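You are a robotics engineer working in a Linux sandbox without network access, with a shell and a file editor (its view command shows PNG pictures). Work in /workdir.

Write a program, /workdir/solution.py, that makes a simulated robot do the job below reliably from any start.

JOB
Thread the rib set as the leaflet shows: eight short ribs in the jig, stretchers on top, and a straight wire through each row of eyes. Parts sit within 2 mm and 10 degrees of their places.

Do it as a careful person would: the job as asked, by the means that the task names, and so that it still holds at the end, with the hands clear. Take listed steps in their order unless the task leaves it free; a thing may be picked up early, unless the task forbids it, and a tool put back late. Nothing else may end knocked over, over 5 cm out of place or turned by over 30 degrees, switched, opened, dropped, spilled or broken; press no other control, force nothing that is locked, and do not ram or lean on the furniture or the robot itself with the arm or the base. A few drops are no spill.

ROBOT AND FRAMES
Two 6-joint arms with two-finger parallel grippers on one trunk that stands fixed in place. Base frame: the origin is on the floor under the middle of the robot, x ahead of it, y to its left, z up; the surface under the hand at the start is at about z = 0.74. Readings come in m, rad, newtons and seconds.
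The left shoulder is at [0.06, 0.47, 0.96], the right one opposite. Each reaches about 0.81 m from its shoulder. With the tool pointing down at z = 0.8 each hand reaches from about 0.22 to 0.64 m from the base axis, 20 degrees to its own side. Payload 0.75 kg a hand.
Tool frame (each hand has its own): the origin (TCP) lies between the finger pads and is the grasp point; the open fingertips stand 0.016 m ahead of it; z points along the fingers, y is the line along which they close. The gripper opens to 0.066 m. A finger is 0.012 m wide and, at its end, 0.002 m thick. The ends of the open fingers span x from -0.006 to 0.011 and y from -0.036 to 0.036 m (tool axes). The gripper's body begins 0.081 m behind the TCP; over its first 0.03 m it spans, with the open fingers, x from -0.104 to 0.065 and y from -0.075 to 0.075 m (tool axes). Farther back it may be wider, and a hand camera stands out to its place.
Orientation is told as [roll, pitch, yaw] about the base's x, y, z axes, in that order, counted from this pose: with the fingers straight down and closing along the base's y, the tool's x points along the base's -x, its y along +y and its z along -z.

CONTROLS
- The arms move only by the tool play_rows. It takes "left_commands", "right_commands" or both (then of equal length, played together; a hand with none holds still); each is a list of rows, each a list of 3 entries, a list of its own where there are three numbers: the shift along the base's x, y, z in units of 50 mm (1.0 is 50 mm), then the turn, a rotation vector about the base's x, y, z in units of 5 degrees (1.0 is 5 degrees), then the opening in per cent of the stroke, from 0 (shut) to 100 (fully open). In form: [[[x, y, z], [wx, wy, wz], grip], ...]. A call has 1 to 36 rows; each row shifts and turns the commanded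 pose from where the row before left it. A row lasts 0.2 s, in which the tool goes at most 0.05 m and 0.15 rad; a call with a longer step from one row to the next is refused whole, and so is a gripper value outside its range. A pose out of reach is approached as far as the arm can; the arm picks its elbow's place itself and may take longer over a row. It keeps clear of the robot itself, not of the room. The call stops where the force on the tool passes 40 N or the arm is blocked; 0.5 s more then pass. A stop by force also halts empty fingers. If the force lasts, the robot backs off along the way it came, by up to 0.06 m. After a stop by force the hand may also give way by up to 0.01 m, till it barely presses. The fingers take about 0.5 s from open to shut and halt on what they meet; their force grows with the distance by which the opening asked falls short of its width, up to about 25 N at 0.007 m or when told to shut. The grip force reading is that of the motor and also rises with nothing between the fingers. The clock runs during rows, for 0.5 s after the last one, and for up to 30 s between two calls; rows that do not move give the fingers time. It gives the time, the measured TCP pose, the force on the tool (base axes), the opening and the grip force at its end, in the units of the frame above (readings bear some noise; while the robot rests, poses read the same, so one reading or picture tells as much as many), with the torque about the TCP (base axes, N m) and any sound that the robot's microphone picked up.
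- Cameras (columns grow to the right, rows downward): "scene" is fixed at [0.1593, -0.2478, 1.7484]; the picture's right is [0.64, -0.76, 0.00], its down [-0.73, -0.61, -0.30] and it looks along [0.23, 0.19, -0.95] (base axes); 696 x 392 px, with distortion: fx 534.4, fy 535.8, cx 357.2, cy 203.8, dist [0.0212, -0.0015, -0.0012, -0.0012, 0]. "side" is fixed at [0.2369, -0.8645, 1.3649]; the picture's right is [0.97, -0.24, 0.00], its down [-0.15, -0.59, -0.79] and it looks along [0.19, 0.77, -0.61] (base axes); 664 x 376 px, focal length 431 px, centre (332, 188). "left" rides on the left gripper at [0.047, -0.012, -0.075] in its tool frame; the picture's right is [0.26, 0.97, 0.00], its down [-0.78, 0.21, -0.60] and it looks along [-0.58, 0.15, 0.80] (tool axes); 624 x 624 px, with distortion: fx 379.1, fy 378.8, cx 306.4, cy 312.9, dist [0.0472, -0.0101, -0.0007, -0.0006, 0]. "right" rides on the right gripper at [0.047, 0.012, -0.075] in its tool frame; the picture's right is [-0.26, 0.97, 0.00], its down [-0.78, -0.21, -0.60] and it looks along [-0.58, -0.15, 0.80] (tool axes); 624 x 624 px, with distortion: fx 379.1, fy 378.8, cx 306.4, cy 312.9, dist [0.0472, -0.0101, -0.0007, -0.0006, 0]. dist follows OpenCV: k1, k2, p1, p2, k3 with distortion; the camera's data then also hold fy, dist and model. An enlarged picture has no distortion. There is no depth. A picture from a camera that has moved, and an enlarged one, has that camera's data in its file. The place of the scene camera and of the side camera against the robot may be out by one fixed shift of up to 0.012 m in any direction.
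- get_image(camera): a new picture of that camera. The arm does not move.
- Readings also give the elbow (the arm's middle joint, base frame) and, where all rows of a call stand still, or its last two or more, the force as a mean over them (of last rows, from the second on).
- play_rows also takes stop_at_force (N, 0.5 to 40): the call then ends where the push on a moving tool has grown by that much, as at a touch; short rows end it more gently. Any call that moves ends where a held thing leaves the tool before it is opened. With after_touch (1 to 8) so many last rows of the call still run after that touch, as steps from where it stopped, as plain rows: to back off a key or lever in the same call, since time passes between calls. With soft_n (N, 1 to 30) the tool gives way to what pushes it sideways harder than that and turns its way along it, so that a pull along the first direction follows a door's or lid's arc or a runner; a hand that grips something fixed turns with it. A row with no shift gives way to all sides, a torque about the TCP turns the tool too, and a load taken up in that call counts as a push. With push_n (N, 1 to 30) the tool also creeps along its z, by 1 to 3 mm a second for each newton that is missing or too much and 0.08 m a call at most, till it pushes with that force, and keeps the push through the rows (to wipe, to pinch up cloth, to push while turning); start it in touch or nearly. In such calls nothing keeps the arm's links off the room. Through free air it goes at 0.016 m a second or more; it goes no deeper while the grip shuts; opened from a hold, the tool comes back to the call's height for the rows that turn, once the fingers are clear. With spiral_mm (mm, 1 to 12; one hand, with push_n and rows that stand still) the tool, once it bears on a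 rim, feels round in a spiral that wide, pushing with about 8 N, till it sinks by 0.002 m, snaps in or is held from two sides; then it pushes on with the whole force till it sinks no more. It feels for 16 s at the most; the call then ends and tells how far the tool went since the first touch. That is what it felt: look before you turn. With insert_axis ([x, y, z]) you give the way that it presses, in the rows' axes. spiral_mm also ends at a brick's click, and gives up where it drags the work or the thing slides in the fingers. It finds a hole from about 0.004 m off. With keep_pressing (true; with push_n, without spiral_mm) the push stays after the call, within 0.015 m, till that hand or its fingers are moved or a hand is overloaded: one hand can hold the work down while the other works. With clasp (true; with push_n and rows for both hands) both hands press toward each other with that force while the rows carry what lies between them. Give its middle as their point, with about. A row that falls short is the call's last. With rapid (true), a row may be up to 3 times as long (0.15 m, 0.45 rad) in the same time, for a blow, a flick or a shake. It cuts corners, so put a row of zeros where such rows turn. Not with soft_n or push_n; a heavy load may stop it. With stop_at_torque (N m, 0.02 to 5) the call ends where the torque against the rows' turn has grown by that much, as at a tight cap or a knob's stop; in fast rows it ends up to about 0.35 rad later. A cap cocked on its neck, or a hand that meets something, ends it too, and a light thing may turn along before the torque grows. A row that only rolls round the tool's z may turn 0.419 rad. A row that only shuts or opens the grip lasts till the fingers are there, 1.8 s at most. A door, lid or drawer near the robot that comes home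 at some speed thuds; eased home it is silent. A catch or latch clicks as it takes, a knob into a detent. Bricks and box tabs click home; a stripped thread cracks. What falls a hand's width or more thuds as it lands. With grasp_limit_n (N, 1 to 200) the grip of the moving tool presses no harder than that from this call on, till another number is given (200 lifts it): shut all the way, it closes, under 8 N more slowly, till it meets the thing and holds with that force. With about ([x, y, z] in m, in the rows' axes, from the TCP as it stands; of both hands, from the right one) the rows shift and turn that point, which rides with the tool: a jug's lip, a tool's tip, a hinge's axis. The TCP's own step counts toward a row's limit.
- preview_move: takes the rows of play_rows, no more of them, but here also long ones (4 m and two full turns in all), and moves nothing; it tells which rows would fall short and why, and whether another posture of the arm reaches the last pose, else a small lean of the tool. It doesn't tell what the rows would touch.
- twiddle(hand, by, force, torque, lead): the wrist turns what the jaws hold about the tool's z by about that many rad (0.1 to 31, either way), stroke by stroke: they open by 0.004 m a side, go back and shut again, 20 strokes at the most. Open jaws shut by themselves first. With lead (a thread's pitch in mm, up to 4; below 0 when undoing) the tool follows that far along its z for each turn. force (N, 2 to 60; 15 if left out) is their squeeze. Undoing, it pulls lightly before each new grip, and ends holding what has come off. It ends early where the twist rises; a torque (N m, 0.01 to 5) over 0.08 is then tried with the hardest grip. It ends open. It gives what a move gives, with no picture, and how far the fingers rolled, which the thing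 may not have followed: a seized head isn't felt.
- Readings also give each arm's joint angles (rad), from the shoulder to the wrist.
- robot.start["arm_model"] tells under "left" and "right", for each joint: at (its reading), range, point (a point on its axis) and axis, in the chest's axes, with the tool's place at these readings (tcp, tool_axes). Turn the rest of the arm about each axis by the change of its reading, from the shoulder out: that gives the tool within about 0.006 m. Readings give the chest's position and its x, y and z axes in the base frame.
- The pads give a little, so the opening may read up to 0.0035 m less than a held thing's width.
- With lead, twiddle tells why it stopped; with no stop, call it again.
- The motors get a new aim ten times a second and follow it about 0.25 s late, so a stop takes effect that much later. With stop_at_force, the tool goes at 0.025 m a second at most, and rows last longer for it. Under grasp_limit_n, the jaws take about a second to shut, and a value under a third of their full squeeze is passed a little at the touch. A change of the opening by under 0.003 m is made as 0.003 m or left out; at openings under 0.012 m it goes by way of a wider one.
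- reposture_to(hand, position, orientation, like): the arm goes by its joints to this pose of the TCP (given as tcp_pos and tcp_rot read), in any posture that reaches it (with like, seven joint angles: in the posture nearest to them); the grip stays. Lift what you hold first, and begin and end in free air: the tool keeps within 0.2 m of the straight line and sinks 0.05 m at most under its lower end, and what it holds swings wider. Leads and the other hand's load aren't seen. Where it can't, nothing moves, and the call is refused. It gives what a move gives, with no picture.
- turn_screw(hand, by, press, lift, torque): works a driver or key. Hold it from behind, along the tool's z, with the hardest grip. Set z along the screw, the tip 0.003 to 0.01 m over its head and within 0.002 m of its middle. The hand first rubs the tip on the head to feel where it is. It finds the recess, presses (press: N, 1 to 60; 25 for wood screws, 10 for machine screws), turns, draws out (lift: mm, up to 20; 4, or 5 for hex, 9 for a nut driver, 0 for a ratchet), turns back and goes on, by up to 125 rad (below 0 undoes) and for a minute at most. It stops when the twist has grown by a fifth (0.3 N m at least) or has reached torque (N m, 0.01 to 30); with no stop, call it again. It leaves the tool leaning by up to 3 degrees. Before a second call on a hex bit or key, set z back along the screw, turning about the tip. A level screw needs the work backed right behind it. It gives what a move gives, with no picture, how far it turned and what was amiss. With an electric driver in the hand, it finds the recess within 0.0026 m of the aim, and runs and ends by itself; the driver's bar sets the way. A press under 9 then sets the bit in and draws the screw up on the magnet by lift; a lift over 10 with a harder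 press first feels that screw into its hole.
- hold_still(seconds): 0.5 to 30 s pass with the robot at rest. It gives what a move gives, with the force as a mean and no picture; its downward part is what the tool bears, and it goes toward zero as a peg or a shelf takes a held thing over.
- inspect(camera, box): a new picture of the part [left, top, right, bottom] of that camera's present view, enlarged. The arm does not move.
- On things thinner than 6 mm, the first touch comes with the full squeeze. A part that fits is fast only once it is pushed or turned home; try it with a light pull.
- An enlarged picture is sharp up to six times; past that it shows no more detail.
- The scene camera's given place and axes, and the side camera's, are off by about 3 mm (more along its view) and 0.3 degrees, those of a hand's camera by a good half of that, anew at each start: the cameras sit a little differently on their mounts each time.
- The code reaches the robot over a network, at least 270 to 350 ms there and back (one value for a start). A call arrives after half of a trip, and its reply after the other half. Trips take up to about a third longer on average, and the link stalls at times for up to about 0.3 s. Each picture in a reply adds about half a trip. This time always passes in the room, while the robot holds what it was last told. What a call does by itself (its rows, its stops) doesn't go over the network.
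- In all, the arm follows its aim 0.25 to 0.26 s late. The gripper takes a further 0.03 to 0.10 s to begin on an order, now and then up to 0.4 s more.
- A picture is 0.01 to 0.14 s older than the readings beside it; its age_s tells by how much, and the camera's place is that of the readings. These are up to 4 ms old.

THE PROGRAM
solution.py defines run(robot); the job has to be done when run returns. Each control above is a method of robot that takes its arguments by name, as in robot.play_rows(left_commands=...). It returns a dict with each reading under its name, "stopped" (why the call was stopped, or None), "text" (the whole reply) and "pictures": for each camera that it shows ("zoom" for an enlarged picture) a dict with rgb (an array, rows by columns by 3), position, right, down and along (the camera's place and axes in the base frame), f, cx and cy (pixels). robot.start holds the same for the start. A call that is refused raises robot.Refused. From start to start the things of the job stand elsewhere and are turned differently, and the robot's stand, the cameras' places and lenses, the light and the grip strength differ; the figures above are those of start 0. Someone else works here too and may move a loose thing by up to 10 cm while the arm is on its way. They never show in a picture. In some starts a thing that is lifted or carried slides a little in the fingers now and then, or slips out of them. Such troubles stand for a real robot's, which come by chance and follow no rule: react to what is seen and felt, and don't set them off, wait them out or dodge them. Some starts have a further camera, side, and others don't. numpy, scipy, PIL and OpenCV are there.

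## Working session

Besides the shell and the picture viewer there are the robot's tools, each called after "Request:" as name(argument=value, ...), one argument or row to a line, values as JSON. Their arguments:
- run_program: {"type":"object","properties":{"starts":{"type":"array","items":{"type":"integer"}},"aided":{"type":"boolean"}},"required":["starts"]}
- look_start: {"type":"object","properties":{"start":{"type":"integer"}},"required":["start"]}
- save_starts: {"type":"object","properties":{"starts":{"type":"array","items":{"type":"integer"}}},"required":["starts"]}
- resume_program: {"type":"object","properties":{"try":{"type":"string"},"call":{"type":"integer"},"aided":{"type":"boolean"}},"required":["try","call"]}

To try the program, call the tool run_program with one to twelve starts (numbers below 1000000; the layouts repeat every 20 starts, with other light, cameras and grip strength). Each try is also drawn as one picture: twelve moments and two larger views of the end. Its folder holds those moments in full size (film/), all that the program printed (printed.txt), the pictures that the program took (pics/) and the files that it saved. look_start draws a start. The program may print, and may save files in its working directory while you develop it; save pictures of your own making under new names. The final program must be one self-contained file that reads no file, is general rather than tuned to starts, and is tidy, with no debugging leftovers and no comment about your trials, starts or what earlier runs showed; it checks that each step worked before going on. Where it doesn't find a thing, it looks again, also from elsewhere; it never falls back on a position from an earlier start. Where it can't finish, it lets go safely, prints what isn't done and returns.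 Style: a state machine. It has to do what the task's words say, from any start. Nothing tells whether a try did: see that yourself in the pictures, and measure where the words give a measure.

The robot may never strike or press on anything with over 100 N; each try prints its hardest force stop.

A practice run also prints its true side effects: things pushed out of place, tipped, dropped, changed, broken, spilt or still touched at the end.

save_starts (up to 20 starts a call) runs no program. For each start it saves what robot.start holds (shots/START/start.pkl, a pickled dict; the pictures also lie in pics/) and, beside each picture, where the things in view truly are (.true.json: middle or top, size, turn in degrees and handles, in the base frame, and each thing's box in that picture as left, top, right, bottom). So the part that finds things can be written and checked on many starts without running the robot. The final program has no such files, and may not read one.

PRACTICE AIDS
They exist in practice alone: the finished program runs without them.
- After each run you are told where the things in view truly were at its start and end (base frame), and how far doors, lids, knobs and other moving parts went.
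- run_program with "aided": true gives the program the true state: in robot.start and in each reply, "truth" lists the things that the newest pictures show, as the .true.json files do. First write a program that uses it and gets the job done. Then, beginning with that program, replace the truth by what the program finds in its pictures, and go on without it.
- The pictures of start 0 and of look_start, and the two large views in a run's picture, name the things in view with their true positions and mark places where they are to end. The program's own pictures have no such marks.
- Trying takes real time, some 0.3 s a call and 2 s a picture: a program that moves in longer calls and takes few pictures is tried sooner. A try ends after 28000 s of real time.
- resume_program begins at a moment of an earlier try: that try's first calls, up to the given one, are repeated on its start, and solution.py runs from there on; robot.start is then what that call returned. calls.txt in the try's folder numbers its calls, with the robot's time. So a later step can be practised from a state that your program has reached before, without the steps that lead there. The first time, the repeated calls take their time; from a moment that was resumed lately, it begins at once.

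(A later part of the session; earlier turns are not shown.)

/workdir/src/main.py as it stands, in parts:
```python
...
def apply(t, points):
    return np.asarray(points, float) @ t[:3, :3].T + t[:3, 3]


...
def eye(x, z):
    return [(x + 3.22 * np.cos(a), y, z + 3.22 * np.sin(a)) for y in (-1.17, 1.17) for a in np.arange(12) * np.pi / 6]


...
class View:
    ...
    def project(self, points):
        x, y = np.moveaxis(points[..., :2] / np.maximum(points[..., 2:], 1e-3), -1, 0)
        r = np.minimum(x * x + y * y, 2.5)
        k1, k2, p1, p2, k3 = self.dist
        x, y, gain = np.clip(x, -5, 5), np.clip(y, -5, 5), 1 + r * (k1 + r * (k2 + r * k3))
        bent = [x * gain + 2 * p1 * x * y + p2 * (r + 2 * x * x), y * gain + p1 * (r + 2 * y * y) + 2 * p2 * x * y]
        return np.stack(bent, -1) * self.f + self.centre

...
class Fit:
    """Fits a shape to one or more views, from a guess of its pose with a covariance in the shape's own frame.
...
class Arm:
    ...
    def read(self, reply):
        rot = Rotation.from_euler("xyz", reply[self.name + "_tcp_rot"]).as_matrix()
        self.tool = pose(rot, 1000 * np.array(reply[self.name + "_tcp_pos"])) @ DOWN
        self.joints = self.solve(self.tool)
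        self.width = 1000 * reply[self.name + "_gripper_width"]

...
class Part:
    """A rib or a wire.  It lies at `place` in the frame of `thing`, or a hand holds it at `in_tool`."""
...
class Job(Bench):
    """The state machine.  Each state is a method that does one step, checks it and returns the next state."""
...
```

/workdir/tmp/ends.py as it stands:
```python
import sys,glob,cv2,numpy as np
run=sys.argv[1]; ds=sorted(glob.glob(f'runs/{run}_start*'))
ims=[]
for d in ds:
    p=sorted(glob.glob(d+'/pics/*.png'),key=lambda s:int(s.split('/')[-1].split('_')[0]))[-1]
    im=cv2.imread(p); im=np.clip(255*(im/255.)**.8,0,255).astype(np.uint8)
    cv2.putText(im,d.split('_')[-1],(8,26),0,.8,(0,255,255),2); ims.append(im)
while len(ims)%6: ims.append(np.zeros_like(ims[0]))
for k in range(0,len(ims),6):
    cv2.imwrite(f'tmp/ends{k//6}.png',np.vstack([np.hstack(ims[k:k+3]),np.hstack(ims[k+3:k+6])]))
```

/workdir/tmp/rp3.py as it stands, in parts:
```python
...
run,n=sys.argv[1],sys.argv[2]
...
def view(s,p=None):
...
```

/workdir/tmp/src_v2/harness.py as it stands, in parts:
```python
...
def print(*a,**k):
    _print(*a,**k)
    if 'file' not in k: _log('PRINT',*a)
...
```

Request:
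run_program(
  starts=[226501,237602,248703,259804,261905,272007,283108,294209,305310,316411,327526,338640],
)

```text
start 226501: the program ran to its end; ended at 853 s after 319 calls; force stops 0; side effects: none; picture: runs/040_start226501/film.png
truly, at the start (base frame, m): threading jig middle [0.41, -0.015, 0.756], turned -90.0 degrees; short black rib middle [0.407, 0.329, 0.764], turned -90.0 degrees; short black rib middle [0.407, 0.305, 0.764], turned -90.0 degrees; short black rib middle [0.413, 0.281, 0.764], turned 90.0 degrees; short black rib middle [0.407, 0.257, 0.764], turned -90.0 degrees; short black rib middle [0.407, 0.233, 0.764], turned -90.0 degrees; short black rib middle [0.413, 0.209, 0.764], turned 90.0 degrees; short black rib middle [0.407, 0.185, 0.764], turned -90.0 degrees; short black rib middle [0.407, 0.161, 0.764], turned -90.0 degrees; straight wire middle [0.433, -0.326, 0.759], turned -74.0 degrees; straight wire middle [0.398, -0.335, 0.759], turned -74.0 degrees; long rib holder middle [0.41, 0.245, 0.754], turned -90.0 degrees; wire holder middle [0.415, -0.33, 0.75], turned -74.0 degrees; rib set leaflet middle [0.739, -0.079, 0.873], turned -86.0 degrees
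truly, at the end (base frame, m): threading jig middle [0.41, -0.015, 0.756], turned -90.0 degrees; short black rib middle [0.406, -0.004, 0.765], turned -90.0 degrees; short black rib middle [0.406, 0.062, 0.765], turned -90.0 degrees; short black rib middle [0.407, -0.092, 0.765], turned -90.0 degrees; short black rib middle [0.406, 0.018, 0.765], turned -90.0 degrees; short black rib middle [0.407, -0.026, 0.765], turned -90.0 degrees; short black rib middle [0.406, 0.04, 0.765], turned -90.0 degrees; short black rib middle [0.407, -0.07, 0.765], turned -90.0 degrees; short black rib middle [0.407, -0.048, 0.765], turned -90.0 degrees; straight wire middle [0.545, -0.015, 0.762], turned -90.0 degrees; straight wire middle [0.295, -0.015, 0.767], turned -90.0 degrees; wire holder middle [0.413, -0.331, 0.75], turned -75.0 degrees; long rib holder middle [0.41, 0.246, 0.754], turned -90.0 degrees; red rosette middle [0.435, -0.825, 0.76], turned -90.0 degrees

start 237602: the program ran to its end; ended at 927 s after 357 calls; force stops 0; side effects: none; picture: runs/040_start237602/film.png
truly, at the start (base frame, m): threading jig middle [0.51, 0.035, 0.756], turned -90.0 degrees; short black rib middle [0.507, 0.379, 0.764], turned -90.0 degrees; short black rib middle [0.507, 0.355, 0.764], turned -90.0 degrees; short black rib middle [0.513, 0.331, 0.764], turned 90.0 degrees; short black rib middle [0.507, 0.307, 0.764], turned -90.0 degrees; short black rib middle [0.507, 0.283, 0.764], turned -90.0 degrees; short black rib middle [0.513, 0.259, 0.764], turned 90.0 degrees; short black rib middle [0.507, 0.235, 0.764], turned -90.0 degrees; short black rib middle [0.507, 0.211, 0.764], turned -90.0 degrees; straight wire middle [0.566, -0.255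, 0.759], turned -72.0 degrees; straight wire middle [0.532, -0.267, 0.759], turned -72.0 degrees; long rib holder middle [0.51, 0.295, 0.754], turned -90.0 degrees; wire holder middle [0.549, -0.261, 0.75], turned -72.0 degrees
truly, at the end (base frame, m): threading jig middle [0.51, 0.035, 0.756], turned -90.0 degrees; short black rib middle [0.506, 0.09, 0.765], turned -90.0 degrees; short black rib middle [0.506, 0.068, 0.765], turned -90.0 degrees; short black rib middle [0.506, 0.112, 0.765], turned -90.0 degrees; short black rib middle [0.506, 0.046, 0.765], turned -90.0 degrees; short black rib middle [0.507, -0.02, 0.765], turned -90.0 degrees; short black rib middle [0.507, -0.042, 0.765], turned -90.0 degrees; short black rib middle [0.507, 0.024, 0.765], turned -90.0 degrees; short black rib middle [0.507, 0.002, 0.765], turned -90.0 degrees; straight wire middle [0.645, 0.035, 0.762], turned -90.0 degrees; straight wire middle [0.395, 0.035, 0.767], turned -90.0 degrees; long rib holder middle [0.51, 0.293, 0.754], turned -90.0 degrees; wire holder middle [0.546, -0.262, 0.75], turned -72.0 degrees; red rosette middle [0.535, -0.775, 0.76], turned -90.0 degrees
Setback: the rib is not where it was.

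start 248703: the program ran to its end; ended at 856 s after 318 calls; force stops 0; side effects: none; picture: runs/040_start248703/film.png
truly, at the start (base frame, m): threading jig middle [0.41, 0.035, 0.756], turned -90.0 degrees; short black rib middle [0.407, 0.379, 0.764], turned -90.0 degrees; short black rib middle [0.407, 0.355, 0.764], turned -90.0 degrees; short black rib middle [0.413, 0.331, 0.764], turned 90.0 degrees; short black rib middle [0.407, 0.307, 0.764], turned -90.0 degrees; short black rib middle [0.407, 0.283, 0.764], turned -90.0 degrees; short black rib middle [0.413, 0.259, 0.764], turned 90.0 degrees; short black rib middle [0.407, 0.235, 0.764], turned -90.0 degrees; short black rib middle [0.407, 0.211, 0.764], turned -90.0 degrees; straight wire middle [0.423, -0.251, 0.759], turned -114.0 degrees; straight wire middle [0.39, -0.237, 0.759], turned -114.0 degrees; long rib holder middle [0.41, 0.295, 0.754], turned -90.0 degrees; wire holder middle [0.407, -0.244, 0.75], turned -114.0 degrees
truly, at the end (base frame, m): threading jig middle [0.41, 0.035, 0.756], turned -90.0 degrees; short black rib middle [0.406, 0.068, 0.765], turned -90.0 degrees; short black rib middle [0.406, 0.09, 0.765], turned -90.0 degrees; short black rib middle [0.407, 0.024, 0.765], turned -90.0 degrees; short black rib middle [0.407, 0.112, 0.765], turned -90.0 degrees; short black rib middle [0.407, 0.002, 0.765], turned -90.0 degrees; short black rib middle [0.406, 0.046, 0.765], turned -90.0 degrees; short black rib middle [0.407, -0.02, 0.765], turned -90.0 degrees; short black rib middle [0.407, -0.042, 0.765], turned -90.0 degrees; straight wire middle [0.295, 0.035, 0.767], turned 90.0 degrees; straight wire middle [0.545, 0.035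, 0.762], turned 90.0 degrees; long rib holder middle [0.409, 0.295, 0.754], turned -91.0 degrees; wire holder middle [0.406, -0.244, 0.75], turned -113.0 degrees; red rosette middle [0.435, -0.775, 0.76], turned -90.0 degrees; short shaft middle [0.565, -0.775, 0.836], turned -90.0 degrees; square blue handle middle [0.435, -0.835, 0.777], turned -90.0 degrees

start 259804: the program ran to its end; ended at 898 s after 347 calls; force stops 0; side effects: none; picture: runs/040_start259804/film.png
truly, at the start (base frame, m): threading jig middle [0.41, -0.065, 0.756], turned -90.0 degrees; short black rib middle [0.406, 0.279, 0.764], turned -90.0 degrees; short black rib middle [0.407, 0.255, 0.764], turned -90.0 degrees; short black rib middle [0.413, 0.231, 0.764], turned 90.0 degrees; short black rib middle [0.407, 0.207, 0.764], turned -90.0 degrees; short black rib middle [0.407, 0.183, 0.764], turned -90.0 degrees; short black rib middle [0.413, 0.159, 0.764], turned 90.0 degrees; short black rib middle [0.407, 0.135, 0.764], turned -90.0 degrees; short black rib middle [0.407, 0.111, 0.764], turned -90.0 degrees; straight wire middle [0.425, -0.335, 0.759], turned -96.0 degrees; straight wire middle [0.389, -0.332, 0.759], turned -96.0 degrees; long rib holder middle [0.41, 0.195, 0.754], turned -90.0 degrees; wire holder middle [0.407, -0.334, 0.75], turned -96.0 degrees; rib set leaflet middle [0.717, -0.17, 0.873], turned -91.0 degrees
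truly, at the end (base frame, m): threading jig middle [0.41, -0.065, 0.756], turned -90.0 degrees; short black rib middle [0.407, -0.098, 0.765], turned -90.0 degrees; short black rib middle [0.407, -0.142, 0.765], turned -90.0 degrees; short black rib middle [0.407, -0.12, 0.765], turned -90.0 degrees; short black rib middle [0.407, 0.012, 0.765], turned -90.0 degrees; short black rib middle [0.407, -0.01, 0.765], turned -90.0 degrees; short black rib middle [0.407, -0.032, 0.765], turned -90.0 degrees; short black rib middle [0.406, -0.076, 0.765], turned -90.0 degrees; short black rib middle [0.407, -0.054, 0.765], turned -90.0 degrees; straight wire middle [0.295, -0.065, 0.767], turned 90.0 degrees; straight wire middle [0.545, -0.066, 0.762], turned 90.0 degrees; wire holder middle [0.405, -0.334, 0.75], turned -95.0 degrees; long rib holder middle [0.41, 0.195, 0.754], turned -90.0 degrees

start 261905: the program ran to its end; ended at 904 s after 344 calls; force stops 0; side effects: none; picture: runs/040_start261905/film.png
truly, at the start (base frame, m): threading jig middle [0.46, 0.035, 0.756], turned -90.0 degrees; short black rib middle [0.455, 0.377, 0.764], turned -88.0 degrees; short black rib middle [0.456, 0.353, 0.764], turned -88.0 degrees; short black rib middle [0.463, 0.329, 0.764], turned 92.0 degrees; short black rib middle [0.457, 0.305, 0.764], turned -88.0 degrees; short black rib middle [0.458, 0.281, 0.764], turned -88.0 degrees; short black rib middle [0.465, 0.257, 0.764], turned 92.0 degrees; short black rib middle [0.459, 0.233, 0.764], turned -88.0 degrees; short black rib middle [0.46, 0.209, 0.764], turned -88.0 degrees; straight wire middle [0.466, -0.232, 0.759], turned -76.0 degrees; straight wire middle [0.431, -0.241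, 0.759], turned -76.0 degrees; long rib holder middle [0.461, 0.293, 0.754], turned -88.0 degrees; wire holder middle [0.448, -0.236, 0.75], turned -76.0 degrees; rib set leaflet middle [0.752, 0.038, 0.873], turned -87.0 degrees
truly, at the end (base frame, m): threading jig middle [0.46, 0.035, 0.756], turned -90.0 degrees; short black rib middle [0.457, 0.09, 0.765], turned -90.0 degrees; short black rib middle [0.457, 0.046, 0.765], turned -90.0 degrees; short black rib middle [0.457, 0.068, 0.765], turned -90.0 degrees; short black rib middle [0.457, 0.024, 0.765], turned -90.0 degrees; short black rib middle [0.457, 0.112, 0.765], turned -90.0 degrees; short black rib middle [0.456, -0.042, 0.765], turned -90.0 degrees; short black rib middle [0.456, 0.002, 0.765], turned -90.0 degrees; short black rib middle [0.456, -0.02, 0.765], turned -90.0 degrees; straight wire middle [0.595, 0.034, 0.762], turned -90.0 degrees; straight wire middle [0.345, 0.035, 0.767], turned -90.0 degrees; long rib holder middle [0.461, 0.295, 0.754], turned -89.0 degrees; wire holder middle [0.447, -0.237, 0.75], turned -76.0 degrees; red rosette middle [0.485, -0.775, 0.76], turned -90.0 degrees

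start 272007: the program ran to its end; ended at 841 s after 326 calls; force stops 0; side effects: none; picture: runs/040_start272007/film.png
truly, at the start (base frame, m): threading jig middle [0.46, 0.035, 0.756], turned -90.0 degrees; short black rib middle [0.456, 0.379, 0.764], turned -90.0 degrees; short black rib middle [0.456, 0.355, 0.764], turned -90.0 degrees; short black rib middle [0.463, 0.331, 0.764], turned 90.0 degrees; short black rib middle [0.456, 0.307, 0.764], turned -90.0 degrees; short black rib middle [0.456, 0.283, 0.764], turned -90.0 degrees; short black rib middle [0.463, 0.259, 0.764], turned 90.0 degrees; short black rib middle [0.457, 0.235, 0.764], turned -90.0 degrees; short black rib middle [0.457, 0.211, 0.764], turned -90.0 degrees; straight wire middle [0.483, -0.257, 0.759], turned -87.0 degrees; straight wire middle [0.447, -0.259, 0.759], turned -87.0 degrees; long rib holder middle [0.46, 0.295, 0.754], turned -90.0 degrees; wire holder middle [0.465, -0.258, 0.75], turned -87.0 degrees
truly, at the end (base frame, m): threading jig middle [0.46, 0.035, 0.756], turned -90.0 degrees; short black rib middle [0.457, -0.042, 0.765], turned -90.0 degrees; short black rib middle [0.457, 0.046, 0.765], turned -90.0 degrees; short black rib middle [0.456, 0.091, 0.765], turned -90.0 degrees; short black rib middle [0.457, 0.025, 0.765], turned -90.0 degrees; short black rib middle [0.457, 0.069, 0.765], turned -90.0 degrees; short black rib middle [0.456, 0.113, 0.765], turned -90.0 degrees; short black rib middle [0.457, 0.002, 0.765], turned -90.0 degrees; short black rib middle [0.457, -0.02, 0.765], turned -90.0 degrees; straight wire middle [0.595, 0.036, 0.762], turned -90.0 degrees; straight wire middle [0.345, 0.036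, 0.767], turned -90.0 degrees; long rib holder middle [0.46, 0.296, 0.754], turned -90.0 degrees; wire holder middle [0.466, -0.258, 0.75], turned -87.0 degrees; red rosette middle [0.485, -0.775, 0.76], turned -90.0 degrees

start 283108: the program ran to its end; ended at 794 s after 312 calls; force stops 0; side effects: none; picture: runs/040_start283108/film.png
truly, at the start (base frame, m): threading jig middle [0.479, 0.038, 0.756], turned -102.0 degrees; short black rib middle [0.457, 0.379, 0.764], turned -90.0 degrees; short black rib middle [0.457, 0.355, 0.764], turned -90.0 degrees; short black rib middle [0.463, 0.331, 0.764], turned 90.0 degrees; short black rib middle [0.457, 0.307, 0.764], turned -90.0 degrees; short black rib middle [0.457, 0.283, 0.764], turned -90.0 degrees; short black rib middle [0.463, 0.259, 0.764], turned 90.0 degrees; short black rib middle [0.457, 0.235, 0.764], turned -90.0 degrees; short black rib middle [0.457, 0.211, 0.764], turned -90.0 degrees; straight wire middle [0.519, -0.264, 0.759], turned -68.0 degrees; straight wire middle [0.486, -0.277, 0.759], turned -68.0 degrees; long rib holder middle [0.46, 0.295, 0.754], turned -90.0 degrees; wire holder middle [0.503, -0.27, 0.75], turned -68.0 degrees
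truly, at the end (base frame, m): threading jig middle [0.479, 0.038, 0.756], turned -102.0 degrees; short black rib middle [0.482, 0.071, 0.765], turned -102.0 degrees; short black rib middle [0.478, 0.049, 0.765], turned -102.0 degrees; short black rib middle [0.486, 0.092, 0.765], turned -102.0 degrees; short black rib middle [0.474, 0.028, 0.765], turned -102.0 degrees; short black rib middle [0.469, 0.007, 0.765], turned -102.0 degrees; short black rib middle [0.491, 0.114, 0.765], turned -102.0 degrees; short black rib middle [0.465, -0.015, 0.765], turned -102.0 degrees; short black rib middle [0.46, -0.037, 0.765], turned -102.0 degrees; straight wire middle [0.611, 0.01, 0.762], turned -101.0 degrees; straight wire middle [0.366, 0.061, 0.767], turned -101.0 degrees; long rib holder middle [0.46, 0.296, 0.754], turned -90.0 degrees; wire holder middle [0.502, -0.27, 0.75], turned -68.0 degrees; red rosette middle [0.485, -0.775, 0.76], turned -90.0 degrees

start 294209: the program ran to its end; ended at 870 s after 331 calls; force stops 0; side effects: none; picture: runs/040_start294209/film.png
truly, at the start (base frame, m): threading jig middle [0.41, -0.015, 0.756], turned -90.0 degrees; short black rib middle [0.407, 0.329, 0.764], turned -90.0 degrees; short black rib middle [0.407, 0.305, 0.764], turned -90.0 degrees; short black rib middle [0.413, 0.281, 0.764], turned 90.0 degrees; short black rib middle [0.407, 0.257, 0.764], turned -90.0 degrees; short black rib middle [0.407, 0.233, 0.764], turned -90.0 degrees; short black rib middle [0.413, 0.209, 0.764], turned 90.0 degrees; short black rib middle [0.407, 0.185, 0.764], turned -90.0 degrees; short black rib middle [0.407, 0.161, 0.764], turned -90.0 degrees; straight wire middle [0.449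, -0.325, 0.759], turned -91.0 degrees; straight wire middle [0.413, -0.324, 0.759], turned -91.0 degrees; long rib holder middle [0.41, 0.245, 0.754], turned -90.0 degrees; red cloth middle [0.743, 0.395, 0.761], its own corners [[0.693, 0.501, 0.755], [0.747, 0.432, 0.741], [0.676, 0.246, 0.741], [0.781, 0.447, 0.741]], 27% lying open; wire holder middle [0.431, -0.325, 0.75], turned -91.0 degrees; rib set leaflet middle [0.749, -0.1, 0.873], turned -87.0 degrees
truly, at the end (base frame, m): threading jig middle [0.41, -0.015, 0.756], turned -90.0 degrees; short black rib middle [0.407, -0.004, 0.765], turned -90.0 degrees; short black rib middle [0.406, 0.062, 0.765], turned -90.0 degrees; short black rib middle [0.407, -0.092, 0.765], turned -90.0 degrees; short black rib middle [0.407, 0.018, 0.765], turned -90.0 degrees; short black rib middle [0.406, -0.026, 0.765], turned -90.0 degrees; short black rib middle [0.406, 0.04, 0.765], turned -90.0 degrees; short black rib middle [0.407, -0.07, 0.765], turned -90.0 degrees; short black rib middle [0.407, -0.048, 0.765], turned -90.0 degrees; straight wire middle [0.295, -0.016, 0.767], turned 90.0 degrees; straight wire middle [0.545, -0.014, 0.762], turned 90.0 degrees; wire holder middle [0.431, -0.325, 0.75], turned -92.0 degrees; long rib holder middle [0.41, 0.246, 0.754], turned -90.0 degrees; red rosette middle [0.435, -0.825, 0.76], turned -90.0 degrees

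start 305310: the program ran to its end; ended at 905 s after 343 calls; force stops 0; side effects: none; picture: runs/040_start305310/film.png
truly, at the start (base frame, m): threading jig middle [0.46, -0.015, 0.756], turned -90.0 degrees; short black rib middle [0.457, 0.329, 0.764], turned -90.0 degrees; short black rib middle [0.457, 0.305, 0.764], turned -90.0 degrees; short black rib middle [0.463, 0.281, 0.764], turned 90.0 degrees; short black rib middle [0.457, 0.257, 0.764], turned -90.0 degrees; short black rib middle [0.457, 0.233, 0.764], turned -90.0 degrees; short black rib middle [0.463, 0.209, 0.764], turned 90.0 degrees; short black rib middle [0.457, 0.185, 0.764], turned -90.0 degrees; short black rib middle [0.457, 0.161, 0.764], turned -90.0 degrees; straight wire middle [0.487, -0.334, 0.759], turned -111.0 degrees; straight wire middle [0.453, -0.321, 0.759], turned -111.0 degrees; long rib holder middle [0.46, 0.245, 0.754], turned -90.0 degrees; wire holder middle [0.47, -0.328, 0.75], turned -111.0 degrees
truly, at the end (base frame, m): threading jig middle [0.46, -0.015, 0.756], turned -90.0 degrees; short black rib middle [0.457, -0.07, 0.765], turned -90.0 degrees; short black rib middle [0.457, 0.018, 0.765], turned -90.0 degrees; short black rib middle [0.457, 0.062, 0.765], turned -90.0 degrees; short black rib middle [0.457, 0.04, 0.765], turned -90.0 degrees; short black rib middle [0.456, -0.004, 0.765], turned -90.0 degrees; short black rib middle [0.456, -0.092, 0.765], turned -90.0 degrees; short black rib middle [0.457, -0.048, 0.765], turned -90.0 degrees; short black rib middle [0.457, -0.026, 0.765], turned -90.0 degrees; straight wire middle [0.345, -0.015, 0.767], turned 90.0 degrees; straight wire middle [0.595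, -0.015, 0.762], turned 90.0 degrees; wire holder middle [0.47, -0.328, 0.75], turned -111.0 degrees; long rib holder middle [0.46, 0.245, 0.754], turned -90.0 degrees

start 316411: the program ran to its end; ended at 941 s after 363 calls; force stops 0; side effects: none; picture: runs/040_start316411/film.png
truly, at the start (base frame, m): threading jig middle [0.46, -0.065, 0.756], turned -90.0 degrees; short black rib middle [0.457, 0.279, 0.764], turned -90.0 degrees; short black rib middle [0.457, 0.255, 0.764], turned -90.0 degrees; short black rib middle [0.463, 0.231, 0.764], turned 90.0 degrees; short black rib middle [0.457, 0.207, 0.764], turned -90.0 degrees; short black rib middle [0.457, 0.183, 0.764], turned -90.0 degrees; short black rib middle [0.463, 0.159, 0.764], turned 90.0 degrees; short black rib middle [0.457, 0.135, 0.764], turned -90.0 degrees; short black rib middle [0.457, 0.111, 0.764], turned -90.0 degrees; straight wire middle [0.481, -0.362, 0.759], turned -112.0 degrees; straight wire middle [0.448, -0.349, 0.759], turned -112.0 degrees; long rib holder middle [0.46, 0.195, 0.754], turned -90.0 degrees; wire holder middle [0.465, -0.356, 0.75], turned -112.0 degrees
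truly, at the end (base frame, m): threading jig middle [0.46, -0.065, 0.756], turned -90.0 degrees; short black rib middle [0.457, 0.012, 0.765], turned -90.0 degrees; short black rib middle [0.456, -0.076, 0.765], turned -90.0 degrees; short black rib middle [0.457, -0.098, 0.765], turned -90.0 degrees; short black rib middle [0.457, -0.01, 0.765], turned -90.0 degrees; short black rib middle [0.457, -0.12, 0.765], turned -90.0 degrees; short black rib middle [0.457, -0.142, 0.765], turned -90.0 degrees; short black rib middle [0.457, -0.054, 0.765], turned -90.0 degrees; short black rib middle [0.456, -0.032, 0.765], turned -90.0 degrees; straight wire middle [0.345, -0.065, 0.767], turned 90.0 degrees; straight wire middle [0.595, -0.064, 0.762], turned 90.0 degrees; wire holder middle [0.463, -0.356, 0.75], turned -112.0 degrees; long rib holder middle [0.46, 0.194, 0.754], turned -90.0 degrees

start 327526: the program ran to its end; ended at 987 s after 383 calls; force stops 0; side effects: none; picture: runs/040_start327526/film.png
truly, at the start (base frame, m): threading jig middle [0.46, -0.115, 0.756], turned -90.0 degrees; short black rib middle [0.457, 0.229, 0.764], turned -90.0 degrees; short black rib middle [0.457, 0.205, 0.764], turned -90.0 degrees; short black rib middle [0.463, 0.181, 0.764], turned 90.0 degrees; short black rib middle [0.457, 0.157, 0.764], turned -90.0 degrees; short black rib middle [0.457, 0.133, 0.764], turned -90.0 degrees; short black rib middle [0.463, 0.109, 0.764], turned 90.0 degrees; short black rib middle [0.457, 0.085, 0.764], turned -90.0 degrees; short black rib middle [0.457, 0.061, 0.764], turned -90.0 degrees; straight wire middle [0.457, -0.378, 0.759], turned -92.0 degrees; straight wire middle [0.421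, -0.376, 0.759], turned -92.0 degrees; long rib holder middle [0.46, 0.145, 0.754], turned -90.0 degrees; wire holder middle [0.439, -0.377, 0.75], turned -92.0 degrees
truly, at the end (base frame, m): threading jig middle [0.46, -0.115, 0.756], turned -90.0 degrees; short black rib middle [0.457, -0.082, 0.765], turned -90.0 degrees; short black rib middle [0.457, -0.104, 0.765], turned -90.0 degrees; short black rib middle [0.457, -0.148, 0.765], turned -90.0 degrees; short black rib middle [0.457, -0.126, 0.765], turned -90.0 degrees; short black rib middle [0.457, -0.038, 0.765], turned -90.0 degrees; short black rib middle [0.457, -0.17, 0.765], turned -90.0 degrees; short black rib middle [0.457, -0.06, 0.765], turned -90.0 degrees; short black rib middle [0.457, -0.192, 0.765], turned -90.0 degrees; straight wire middle [0.345, -0.115, 0.767], turned 90.0 degrees; straight wire middle [0.595, -0.115, 0.762], turned 90.0 degrees; wire holder middle [0.437, -0.377, 0.75], turned -92.0 degrees; long rib holder middle [0.46, 0.145, 0.754], turned -90.0 degrees

start 338640: the program ran to its end; ended at 939 s after 376 calls; force stops 0; side effects: none; picture: runs/040_start338640/film.png
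truly, at the start (base frame, m): threading jig middle [0.41, -0.115, 0.756], turned -90.0 degrees; short black rib middle [0.407, 0.229, 0.764], turned -90.0 degrees; short black rib middle [0.407, 0.205, 0.764], turned -90.0 degrees; short black rib middle [0.413, 0.181, 0.764], turned 90.0 degrees; short black rib middle [0.407, 0.157, 0.764], turned -90.0 degrees; short black rib middle [0.407, 0.133, 0.764], turned -90.0 degrees; short black rib middle [0.413, 0.109, 0.764], turned 90.0 degrees; short black rib middle [0.407, 0.085, 0.764], turned -90.0 degrees; short black rib middle [0.407, 0.061, 0.764], turned -90.0 degrees; straight wire middle [0.401, -0.405, 0.759], turned -110.0 degrees; straight wire middle [0.367, -0.392, 0.759], turned -110.0 degrees; long rib holder middle [0.41, 0.145, 0.754], turned -90.0 degrees; wire holder middle [0.384, -0.399, 0.75], turned -110.0 degrees
truly, at the end (base frame, m): threading jig middle [0.41, -0.115, 0.756], turned -90.0 degrees; short black rib middle [0.407, -0.148, 0.765], turned -90.0 degrees; short black rib middle [0.407, -0.17, 0.765], turned -90.0 degrees; short black rib middle [0.407, -0.082, 0.765], turned -90.0 degrees; short black rib middle [0.407, -0.038, 0.765], turned -90.0 degrees; short black rib middle [0.406, -0.104, 0.765], turned -90.0 degrees; short black rib middle [0.407, -0.192, 0.765], turned -90.0 degrees; short black rib middle [0.406, -0.06, 0.765], turned -90.0 degrees; short black rib middle [0.407, -0.126, 0.765], turned -90.0 degrees; straight wire middle [0.295, -0.114, 0.767], turned 90.0 degrees; straight wire middle [0.545, -0.116, 0.762], turned 90.0 degrees; wire holder middle [0.384, -0.398, 0.75], turned -110.0 degrees; long rib holder middle [0.41, 0.145, 0.754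], turned -90.0 degrees
```

```bash
cd /workdir && python3 tmp/ends.py 040 && cat runs/040_start*/printed.txt; cmp solution.py runs/040_start226501/solution.py && cmp solution.py runs/039_start103312/solution.py && echo same; cat tmp/rp2.py; head -30 runs/040_start237602/calls.txt | cut -c1-220
```

```text
Setback: the rib is not where it was.
same
"""Replays the pictures of a try of the final build: moves teleport, each picture sets the arm's reading."""
import sys; sys.path.insert(0,'/workdir')
from dv import *
import traceback, importlib.util
run,n=sys.argv[1],sys.argv[2]
spec=importlib.util.spec_from_file_location('m',f'runs/{run}_start{n}/solution.py'); M=importlib.util.module_from_spec(spec); spec.loader.exec_module(M)
start=pickle.load(open(f'shots/{n}/start.pkl','rb'))
files=sorted(glob.glob(f'runs/{run}_start{n}/pics/*.png'),key=lambda f:int(os.path.basename(f).split('_')[0]))
files=[f[:-4] for f in files if not os.path.basename(f).startswith('000_')]
class End(BaseException): pass
class Rob:
    class Refused(Exception): pass
    def __init__(s): s.start=start
rob=Rob(); job=M.Job(rob); stated={a.name:M.inverse(a.tool)@M.View.stated_place(start['pictures'][a.name]) for a in job.arms}
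T=M.Arm.timed
def tm(s,tools,pace):
    try: p=T(s,tools,pace)
    except M.Trouble:
        q=np.array([s.solve(t) for t in tools]); print('NOWAY',s.name,'min elbow %.2f at %d of %d'%(q[:,2].min(),q[:,2].argmin(),len(q)),'jump %.2f'%np.abs(np.diff(q,axis=0)).max(),'end',q[-1],[f.name for f in traceback.extract_stack()[2:-1]]); raise
    s._end=tools[-1]; return p
def drive(s,rows,free): s.tool=s._end; s.joints=s.solve(s.tool)
def grip(s,o): s.opening=o; s.width=max(o,1.8 if o==0 and s.squeeze>100 else 0)
V=M.Arm.view
def view(s,p=None):
    if p is None:
        if not files: raise End()
        f=files.pop(0)
        if not f.endswith(s.name): print('DIVERGED',f); raise End()
        p=loadpic(f); t=M.View.stated_place(p)@M.inverse(stated[s.name]); d=s.miss(t)
        if d[0]>15: print('far',f[-12:],d)
        s.tool=t; s.joints=s.solve(t); view.last=f[-12:]
    return V(s,p)
M.Arm.timed=tm; M.Arm.drive=drive; M.Arm.grip=grip; M.Arm.view=view
W=M.Job.watch_wire
def ww(s,arm): W(s,arm); print('watch',arm.name,view.last,'overhang %.2f'%s.overhang(),'q',arm.joints)
M.Job.watch_wire=ww

S=M.Rib.seated
def se(r,k,**kw):
    ok=S(r,k,**kw); st=np.array([(-100,0,0),(120,0,0)])
    if not ok or not kw and job.slot==k: print(view.last,'DOWN' if kw else 'SEATED',k,ok,(M.apply(M.inverse(M.jig_seat(k))@r.place,st)-st).ravel())
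    return ok
M.Rib.seated=se
F=M.Rib.find.__func__
def fi(c,t,seat,sights):
    r=F(c,t,seat,sights)
    if r is None and t is job.jig and job.slot is not None and abs(seat[1,3]-M.JIG_SLOTS[job.slot])<1: print(view.last,'NOT FOUND',job.slot,len(sights))
    return r
M.Rib.find=classmethod(fi)
try: job.run()
except End: pass
1 5.3 s play_rows
2 11.9 s play_rows
3 12.2 s get_image
4 18.9 s play_rows
5 25.2 s play_rows
6 25.7 s get_image
7 33.5 s play_rows
8 37.4 s play_rows
9 37.8 s get_image
10 45.8 s play_rows
11 46.1 s get_image
12 50.0 s play_rows
13 50.4 s get_image
14 52.1 s play_rows
15 55.0 s play_rows
16 55.4 s get_image
17 56.9 s play_rows
18 58.1 s play_rows
19 60.0 s play_rows
20 68.1 s play_rows
21 70.0 s play_rows
22 70.3 s get_image
23 72.5 s play_rows
24 74.9 s play_rows
25 75.4 s get_image
26 77.3 s play_rows
27 79.1 s play_rows
28 86.4 s play_rows
29 86.8 s get_image
30 93.3 s play_rows
```

View /workdir/tmp/ends0.png

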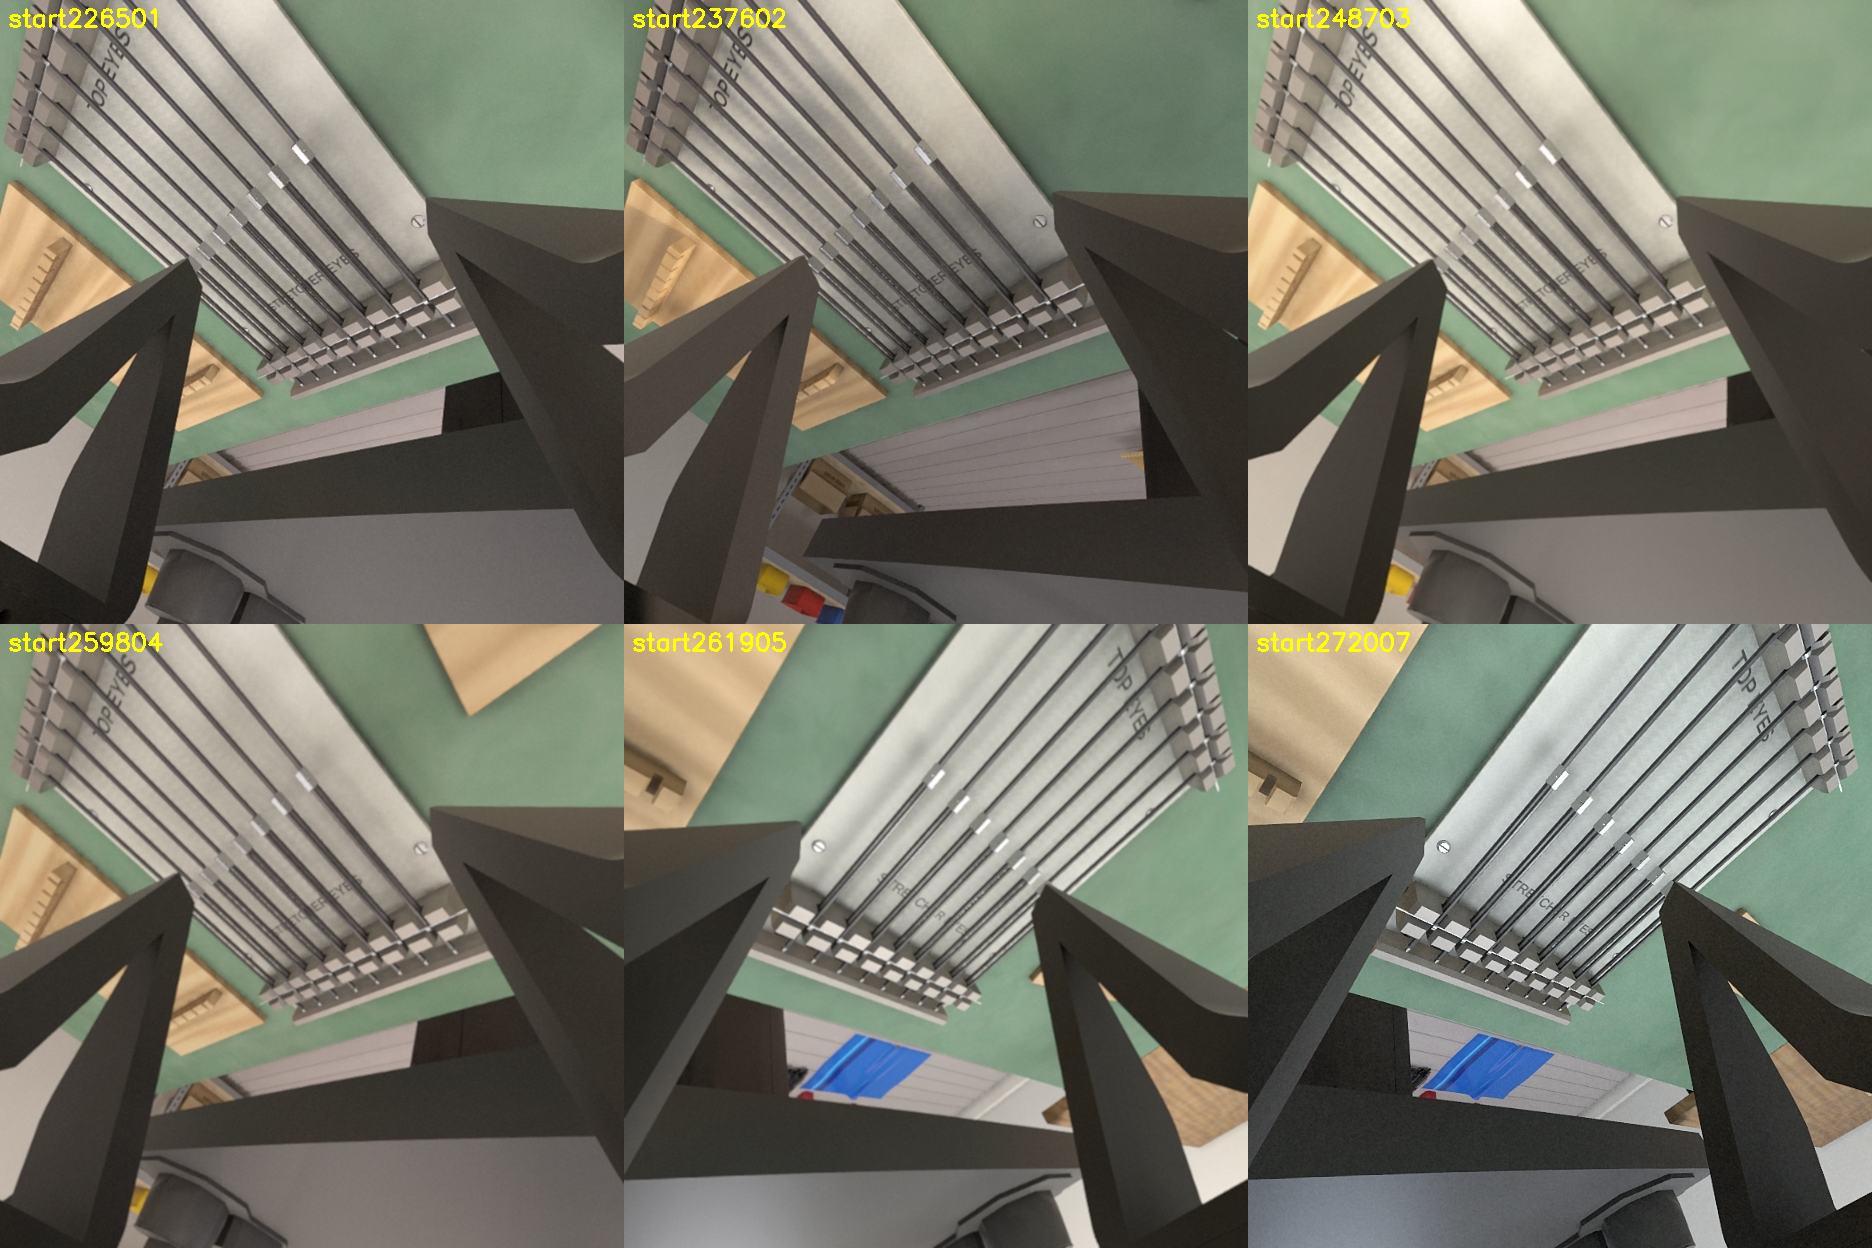

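View /workdir/tmp/ends1.png

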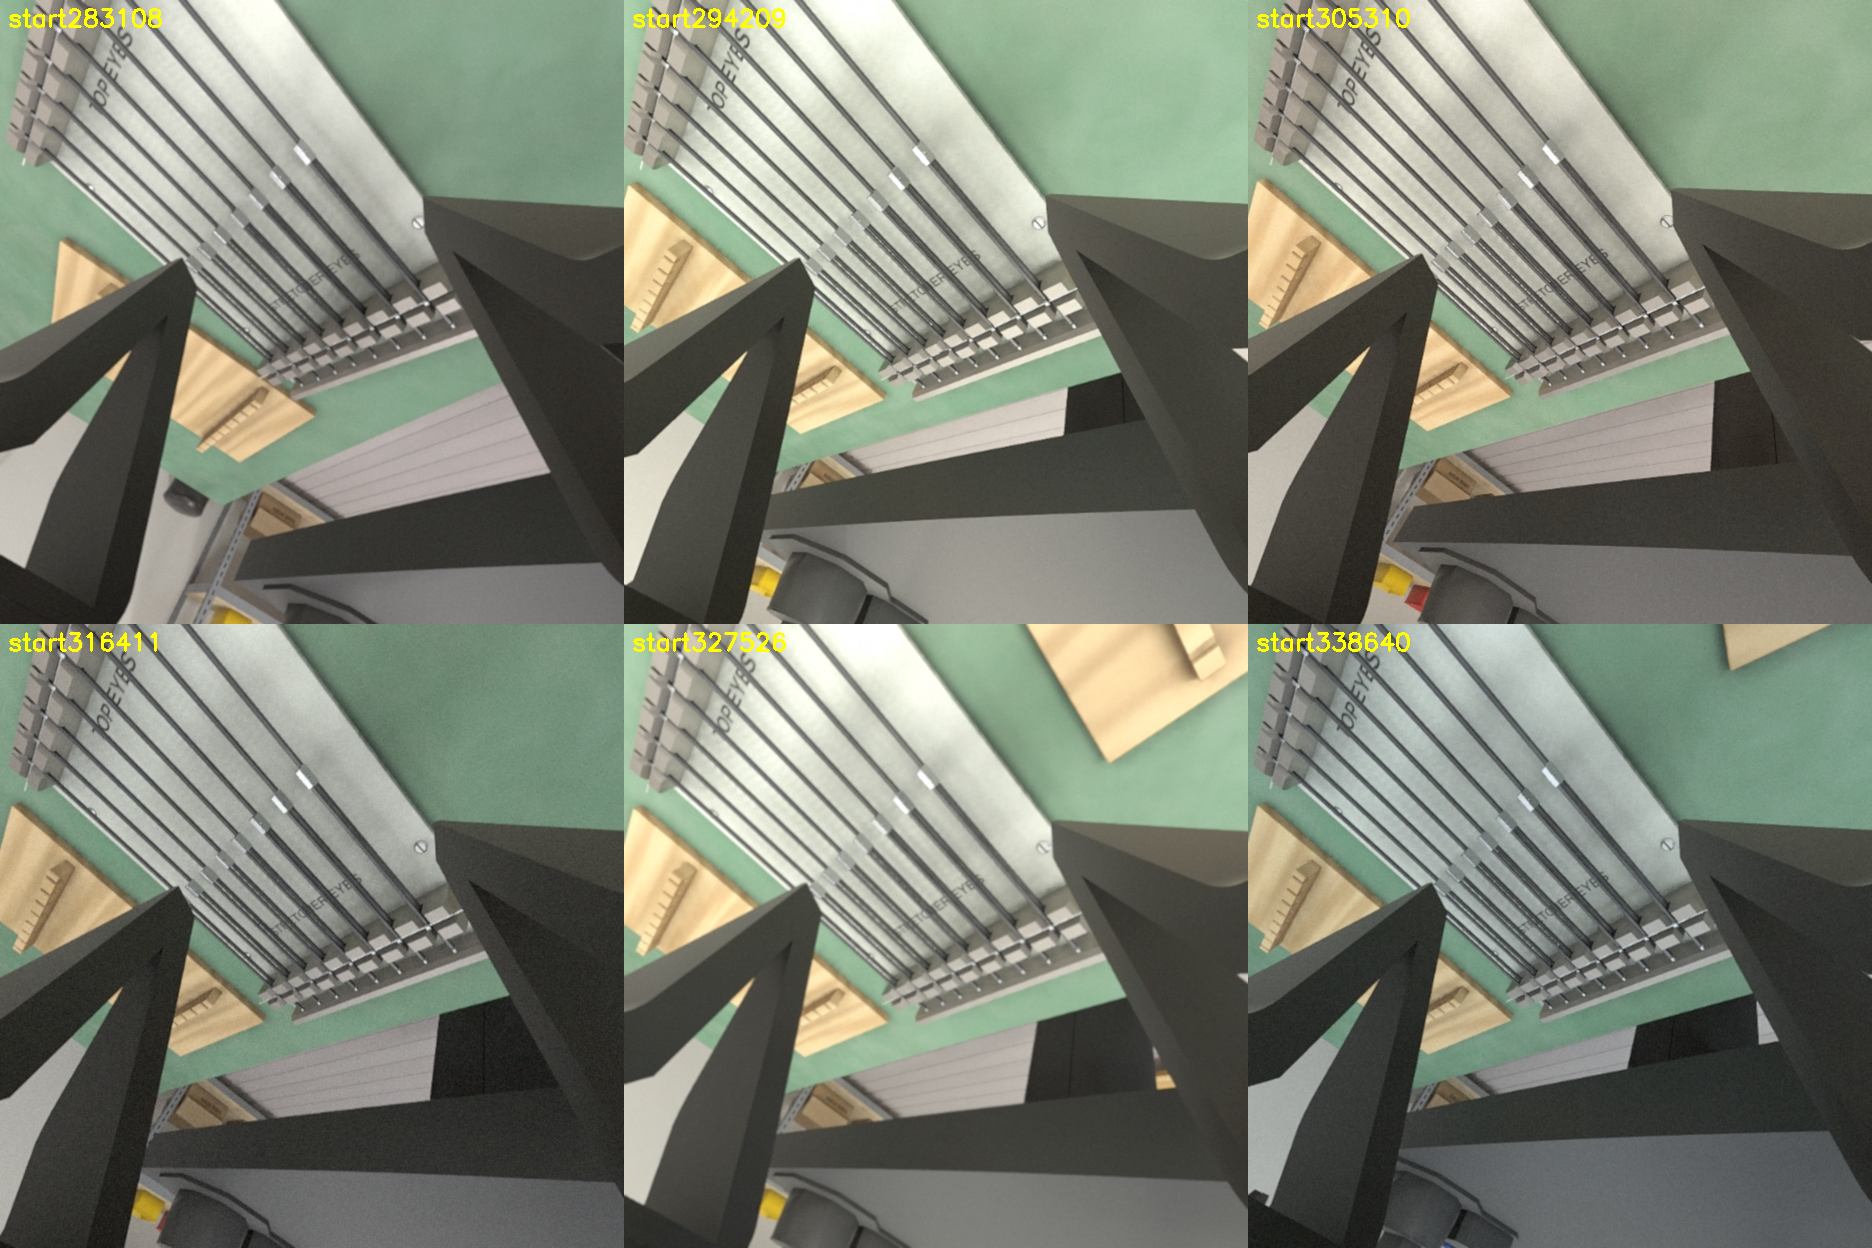

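Request:
save_starts(
  starts=[237602,158817,103312],
)

```text
shots/237602: start.pkl, pics/000_scene.true.json, pics/000_right.true.json, pics/000_left.true.json, pics/000_side.true.json
shots/158817: start.pkl, pics/000_scene.true.json, pics/000_right.true.json, pics/000_left.true.json, pics/000_side.true.json
shots/103312: start.pkl, pics/000_scene.true.json, pics/000_right.true.json, pics/000_left.true.json, pics/000_side.true.json
```

```bash
cd /workdir && python3 - <<'E'
s=open('tmp/rp2.py').read()
s=s.replace("try: job.run()","""PF=M.Part.fit
def pf(p,sights,doubt=M.Part.KNOWN):
    r=PF(p,sights,doubt)
    caller=[f.name for f in traceback.extract_stack()][-3:-1]
    if not r and 'find' not in caller:
        f=M.Fit(p.shape,sights,p.place,doubt,[(p.thing.bare,np.eye(4))],p.marks)
        print('NOFIT',view.last,caller,p.thing.name,'count',f.count,'share %.2f'%f.share,p.place[:3,3],p.place[:3,0])
        for i,(v,fr) in enumerate(sights):
            im=v.rgb[...,::-1].copy()
            for x in np.arange(-140,141,20):
                q=v.project(M.apply(fr@p.place,[(x,0,0)]))[0]; cv2.circle(im,(int(q[0]),int(q[1])),2,(0,0,255),-1)
            cv2.imwrite(f'tmp/nofit_{n}_{i}.png',im)
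    return r
M.Part.fit=pf
RI=M.Job.ribs_in
def ri(s,thing,seats,arms):
    r=RI(s,thing,seats,arms)
    if len(r)>1: print('SURVEY',view.last,thing.name,[None if x is None else int(np.sign(x.place[0,0])) for x in r])
    return r
M.Job.ribs_in=ri
try: job.run()""")
open('tmp/rp3.py','w').write(s)
E
(timeout 550 python3 tmp/rp3.py 040 237602 > tmp/o1.txt 2>&1 &
timeout 550 python3 tmp/rp3.py 039 103312 > tmp/o2.txt 2>&1 &
timeout 550 python3 tmp/rp3.py 039 158817 > tmp/o3.txt 2>&1 & wait)
for f in 1 2 3; do echo == $f; grep -v SEATED tmp/o$f.txt | cut -c1-200 | head -30; done
```

```text
== 1
SURVEY cs/010_right jig [None, None, None, None, None, None, None, None]
SURVEY ics/017_left rib holder [1, 1, -1, 1, 1, -1, 1, 1]
ics/141_left DOWN 4 False [2.85 0.11 2.52 2.83 1.55 4.77]
far ics/146_left (np.float64(191.04632933694398), np.float64(2.5746320456247913))
Setback: the rib does not show between the fingers.
far ics/153_left (np.float64(189.67484668163502), np.float64(0.08674500806268357))
Setback: the rib does not show between the fingers.
DIVERGED runs/040_start237602/pics/159_left
== 2
SURVEY cs/010_right jig [None, None, None, None, None, None, None, None]
Traceback (most recent call last):
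  File "/workdir/tmp/rp3.py", line 70, in <module>
    try: job.run()
         ~~~~~~~^^
  File "/workdir/runs/039_start103312/solution.py", line 1260, in run
    state = state()
  File "/workdir/runs/039_start103312/solution.py", line 1299, in survey
    in_rack = self.ribs_in(self.rack, [shift(0, y, RACK_SEAT) for y in RACK_SLOTS], [self.left])
  File "/workdir/tmp/rp3.py", line 66, in ri
    r=RI(s,thing,seats,arms)
  File "/workdir/runs/039_start103312/solution.py", line 1172, in ribs_in
    sights = self.overviews(thing, arms)
  File "/workdir/runs/039_start103312/solution.py", line 1151, in overviews
    sights = [self.overview(thing, arms)]
              ~~~~~~~~~~~~~^^^^^^^^^^^^^
  File "/workdir/runs/039_start103312/solution.py", line 1144, in overview
    for _, along in zip(self.guesses(thing), (0, 40, -40, 70, -70)):
                    ~~~^^^^^^^^^^^^^^^^^^^^^^^^^^^^^^^^^^^^^^^^^^^^
  File "/workdir/runs/039_start103312/solution.py", line 1123, in guesses
    views = [View(self.robot.get_image(camera=name)["pictures"][name]) for name in fixed]
                  ^^^^^^^^^^^^^^^^^^^^
AttributeError: 'Rob' object has no attribute 'get_image'
== 3
SURVEY cs/010_right jig [None, None, None, None, None, None, None, None]
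SURVEY cs/020_right rib holder [1, 1, -1, 1, 1, -1, 1, 1]
cs/198_right DOWN 5 False [ 4.02  0.12 -0.62  4.    1.17  1.25]
far cs/203_right (np.float64(158.26428229665646), np.float64(2.5989801849660914))
Setback: the rib does not show between the fingers.
DIVERGED runs/039_start158817/pics/209_left
```

```bash
cd /workdir && for d in 040_start237602 039_start103312 039_start158817; do echo == $d; ls runs/$d/pics/*.png | xargs -n1 basename | sed 's/.png//; s/_left/L/; s/_right/R/' | sort -n | tr '\n' ' '; echo; done
```

```text
== 040_start237602
000L 000R 000_scene 000_side 005L 010R 014L 017L 019L 023L 031L 035L 040L 045R 049L 053L 058L 064L 069L 073R 077L 080L 087L 093L 098L 102R 105L 109L 113L 118L 123L 127R 130L 134L 138L 141L 146L 150R 153L 159L 163L 171L 175L 179R 182L 185L 192R 194R 198R 202R 204R 208R 216R 219R 224R 227L 230L 233L 239R 242R 245R 251R 255R 260R 263L 265L 269R 271R 274R 276R 279R 284R 286R 288R 301R 303R 314L 316L 318L 322L 324L 327R 330R 333L 336R 338R 342R 344R 347R 352R 354R 356R 370R 372R 381L 384L 386L 388L 392L 394L 397R 399R 403L 406R 
== 039_start103312
000L 000R 000_scene 000_side 005L 010R 015L 018_scene 019_side 021L 024L 028R 033L 038R 043L 048R 052L 057R 061L 065L 069L 075L 080L 084R 087L 091L 096L 099L 104L 108R 111L 115L 119L 122L 127L 131R 135L 138L 146R 148R 151R 159R 164R 168R 172L 175R 178R 184R 187R 191R 195L 197L 200L 206R 208R 211R 218R 221R 225R 229L 231L 234L 239R 242R 245R 251R 254R 259R 262L 264L 267L 274R 276R 279R 285R 289R 293R 296L 298L 302R 304R 306R 308R 311R 315R 318R 320R 332R 335R 344L 346L 348L 353L 355L 358R 360R 363L 366R 369R 371R 373R 376R 380R 382R 384R 398R 400R 409L 411L 413L 418L 420L 423R 425R 428L 431R 
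== 039_start158817
000L 000R 000_scene 000_side 005L 010R 015L 020R 024L 028L 035L 040L 045L 050R 054L 058L 063L 071L 076L 080R 084L 087L 092L 096L 101L 105R 109L 112L 120R 122R 125R 132R 139R 144R 147L 151R 154R 159R 163R 167R 171L 173L 176L 183R 185R 189R 195R 198R 203R 206L 209L 212L 217R 219R 223R 229R 233R 238R 241L 243L 246L 253R 255R 259R 267R 273R 277R 281L 283L 286R 288R 290R 293R 297R 301R 303R 305R 313R 316R 324L 327R 330R 332R 334R 337R 342R 344R 346R 360R 362R 373L 375L 377L 381L 383L 388R 390R 393L 396R 398R 401R 403R 406R 411R 413R 415R 429R 431R 441L 443L 445L 449L 452L 455R 457R 460L 463R 
```

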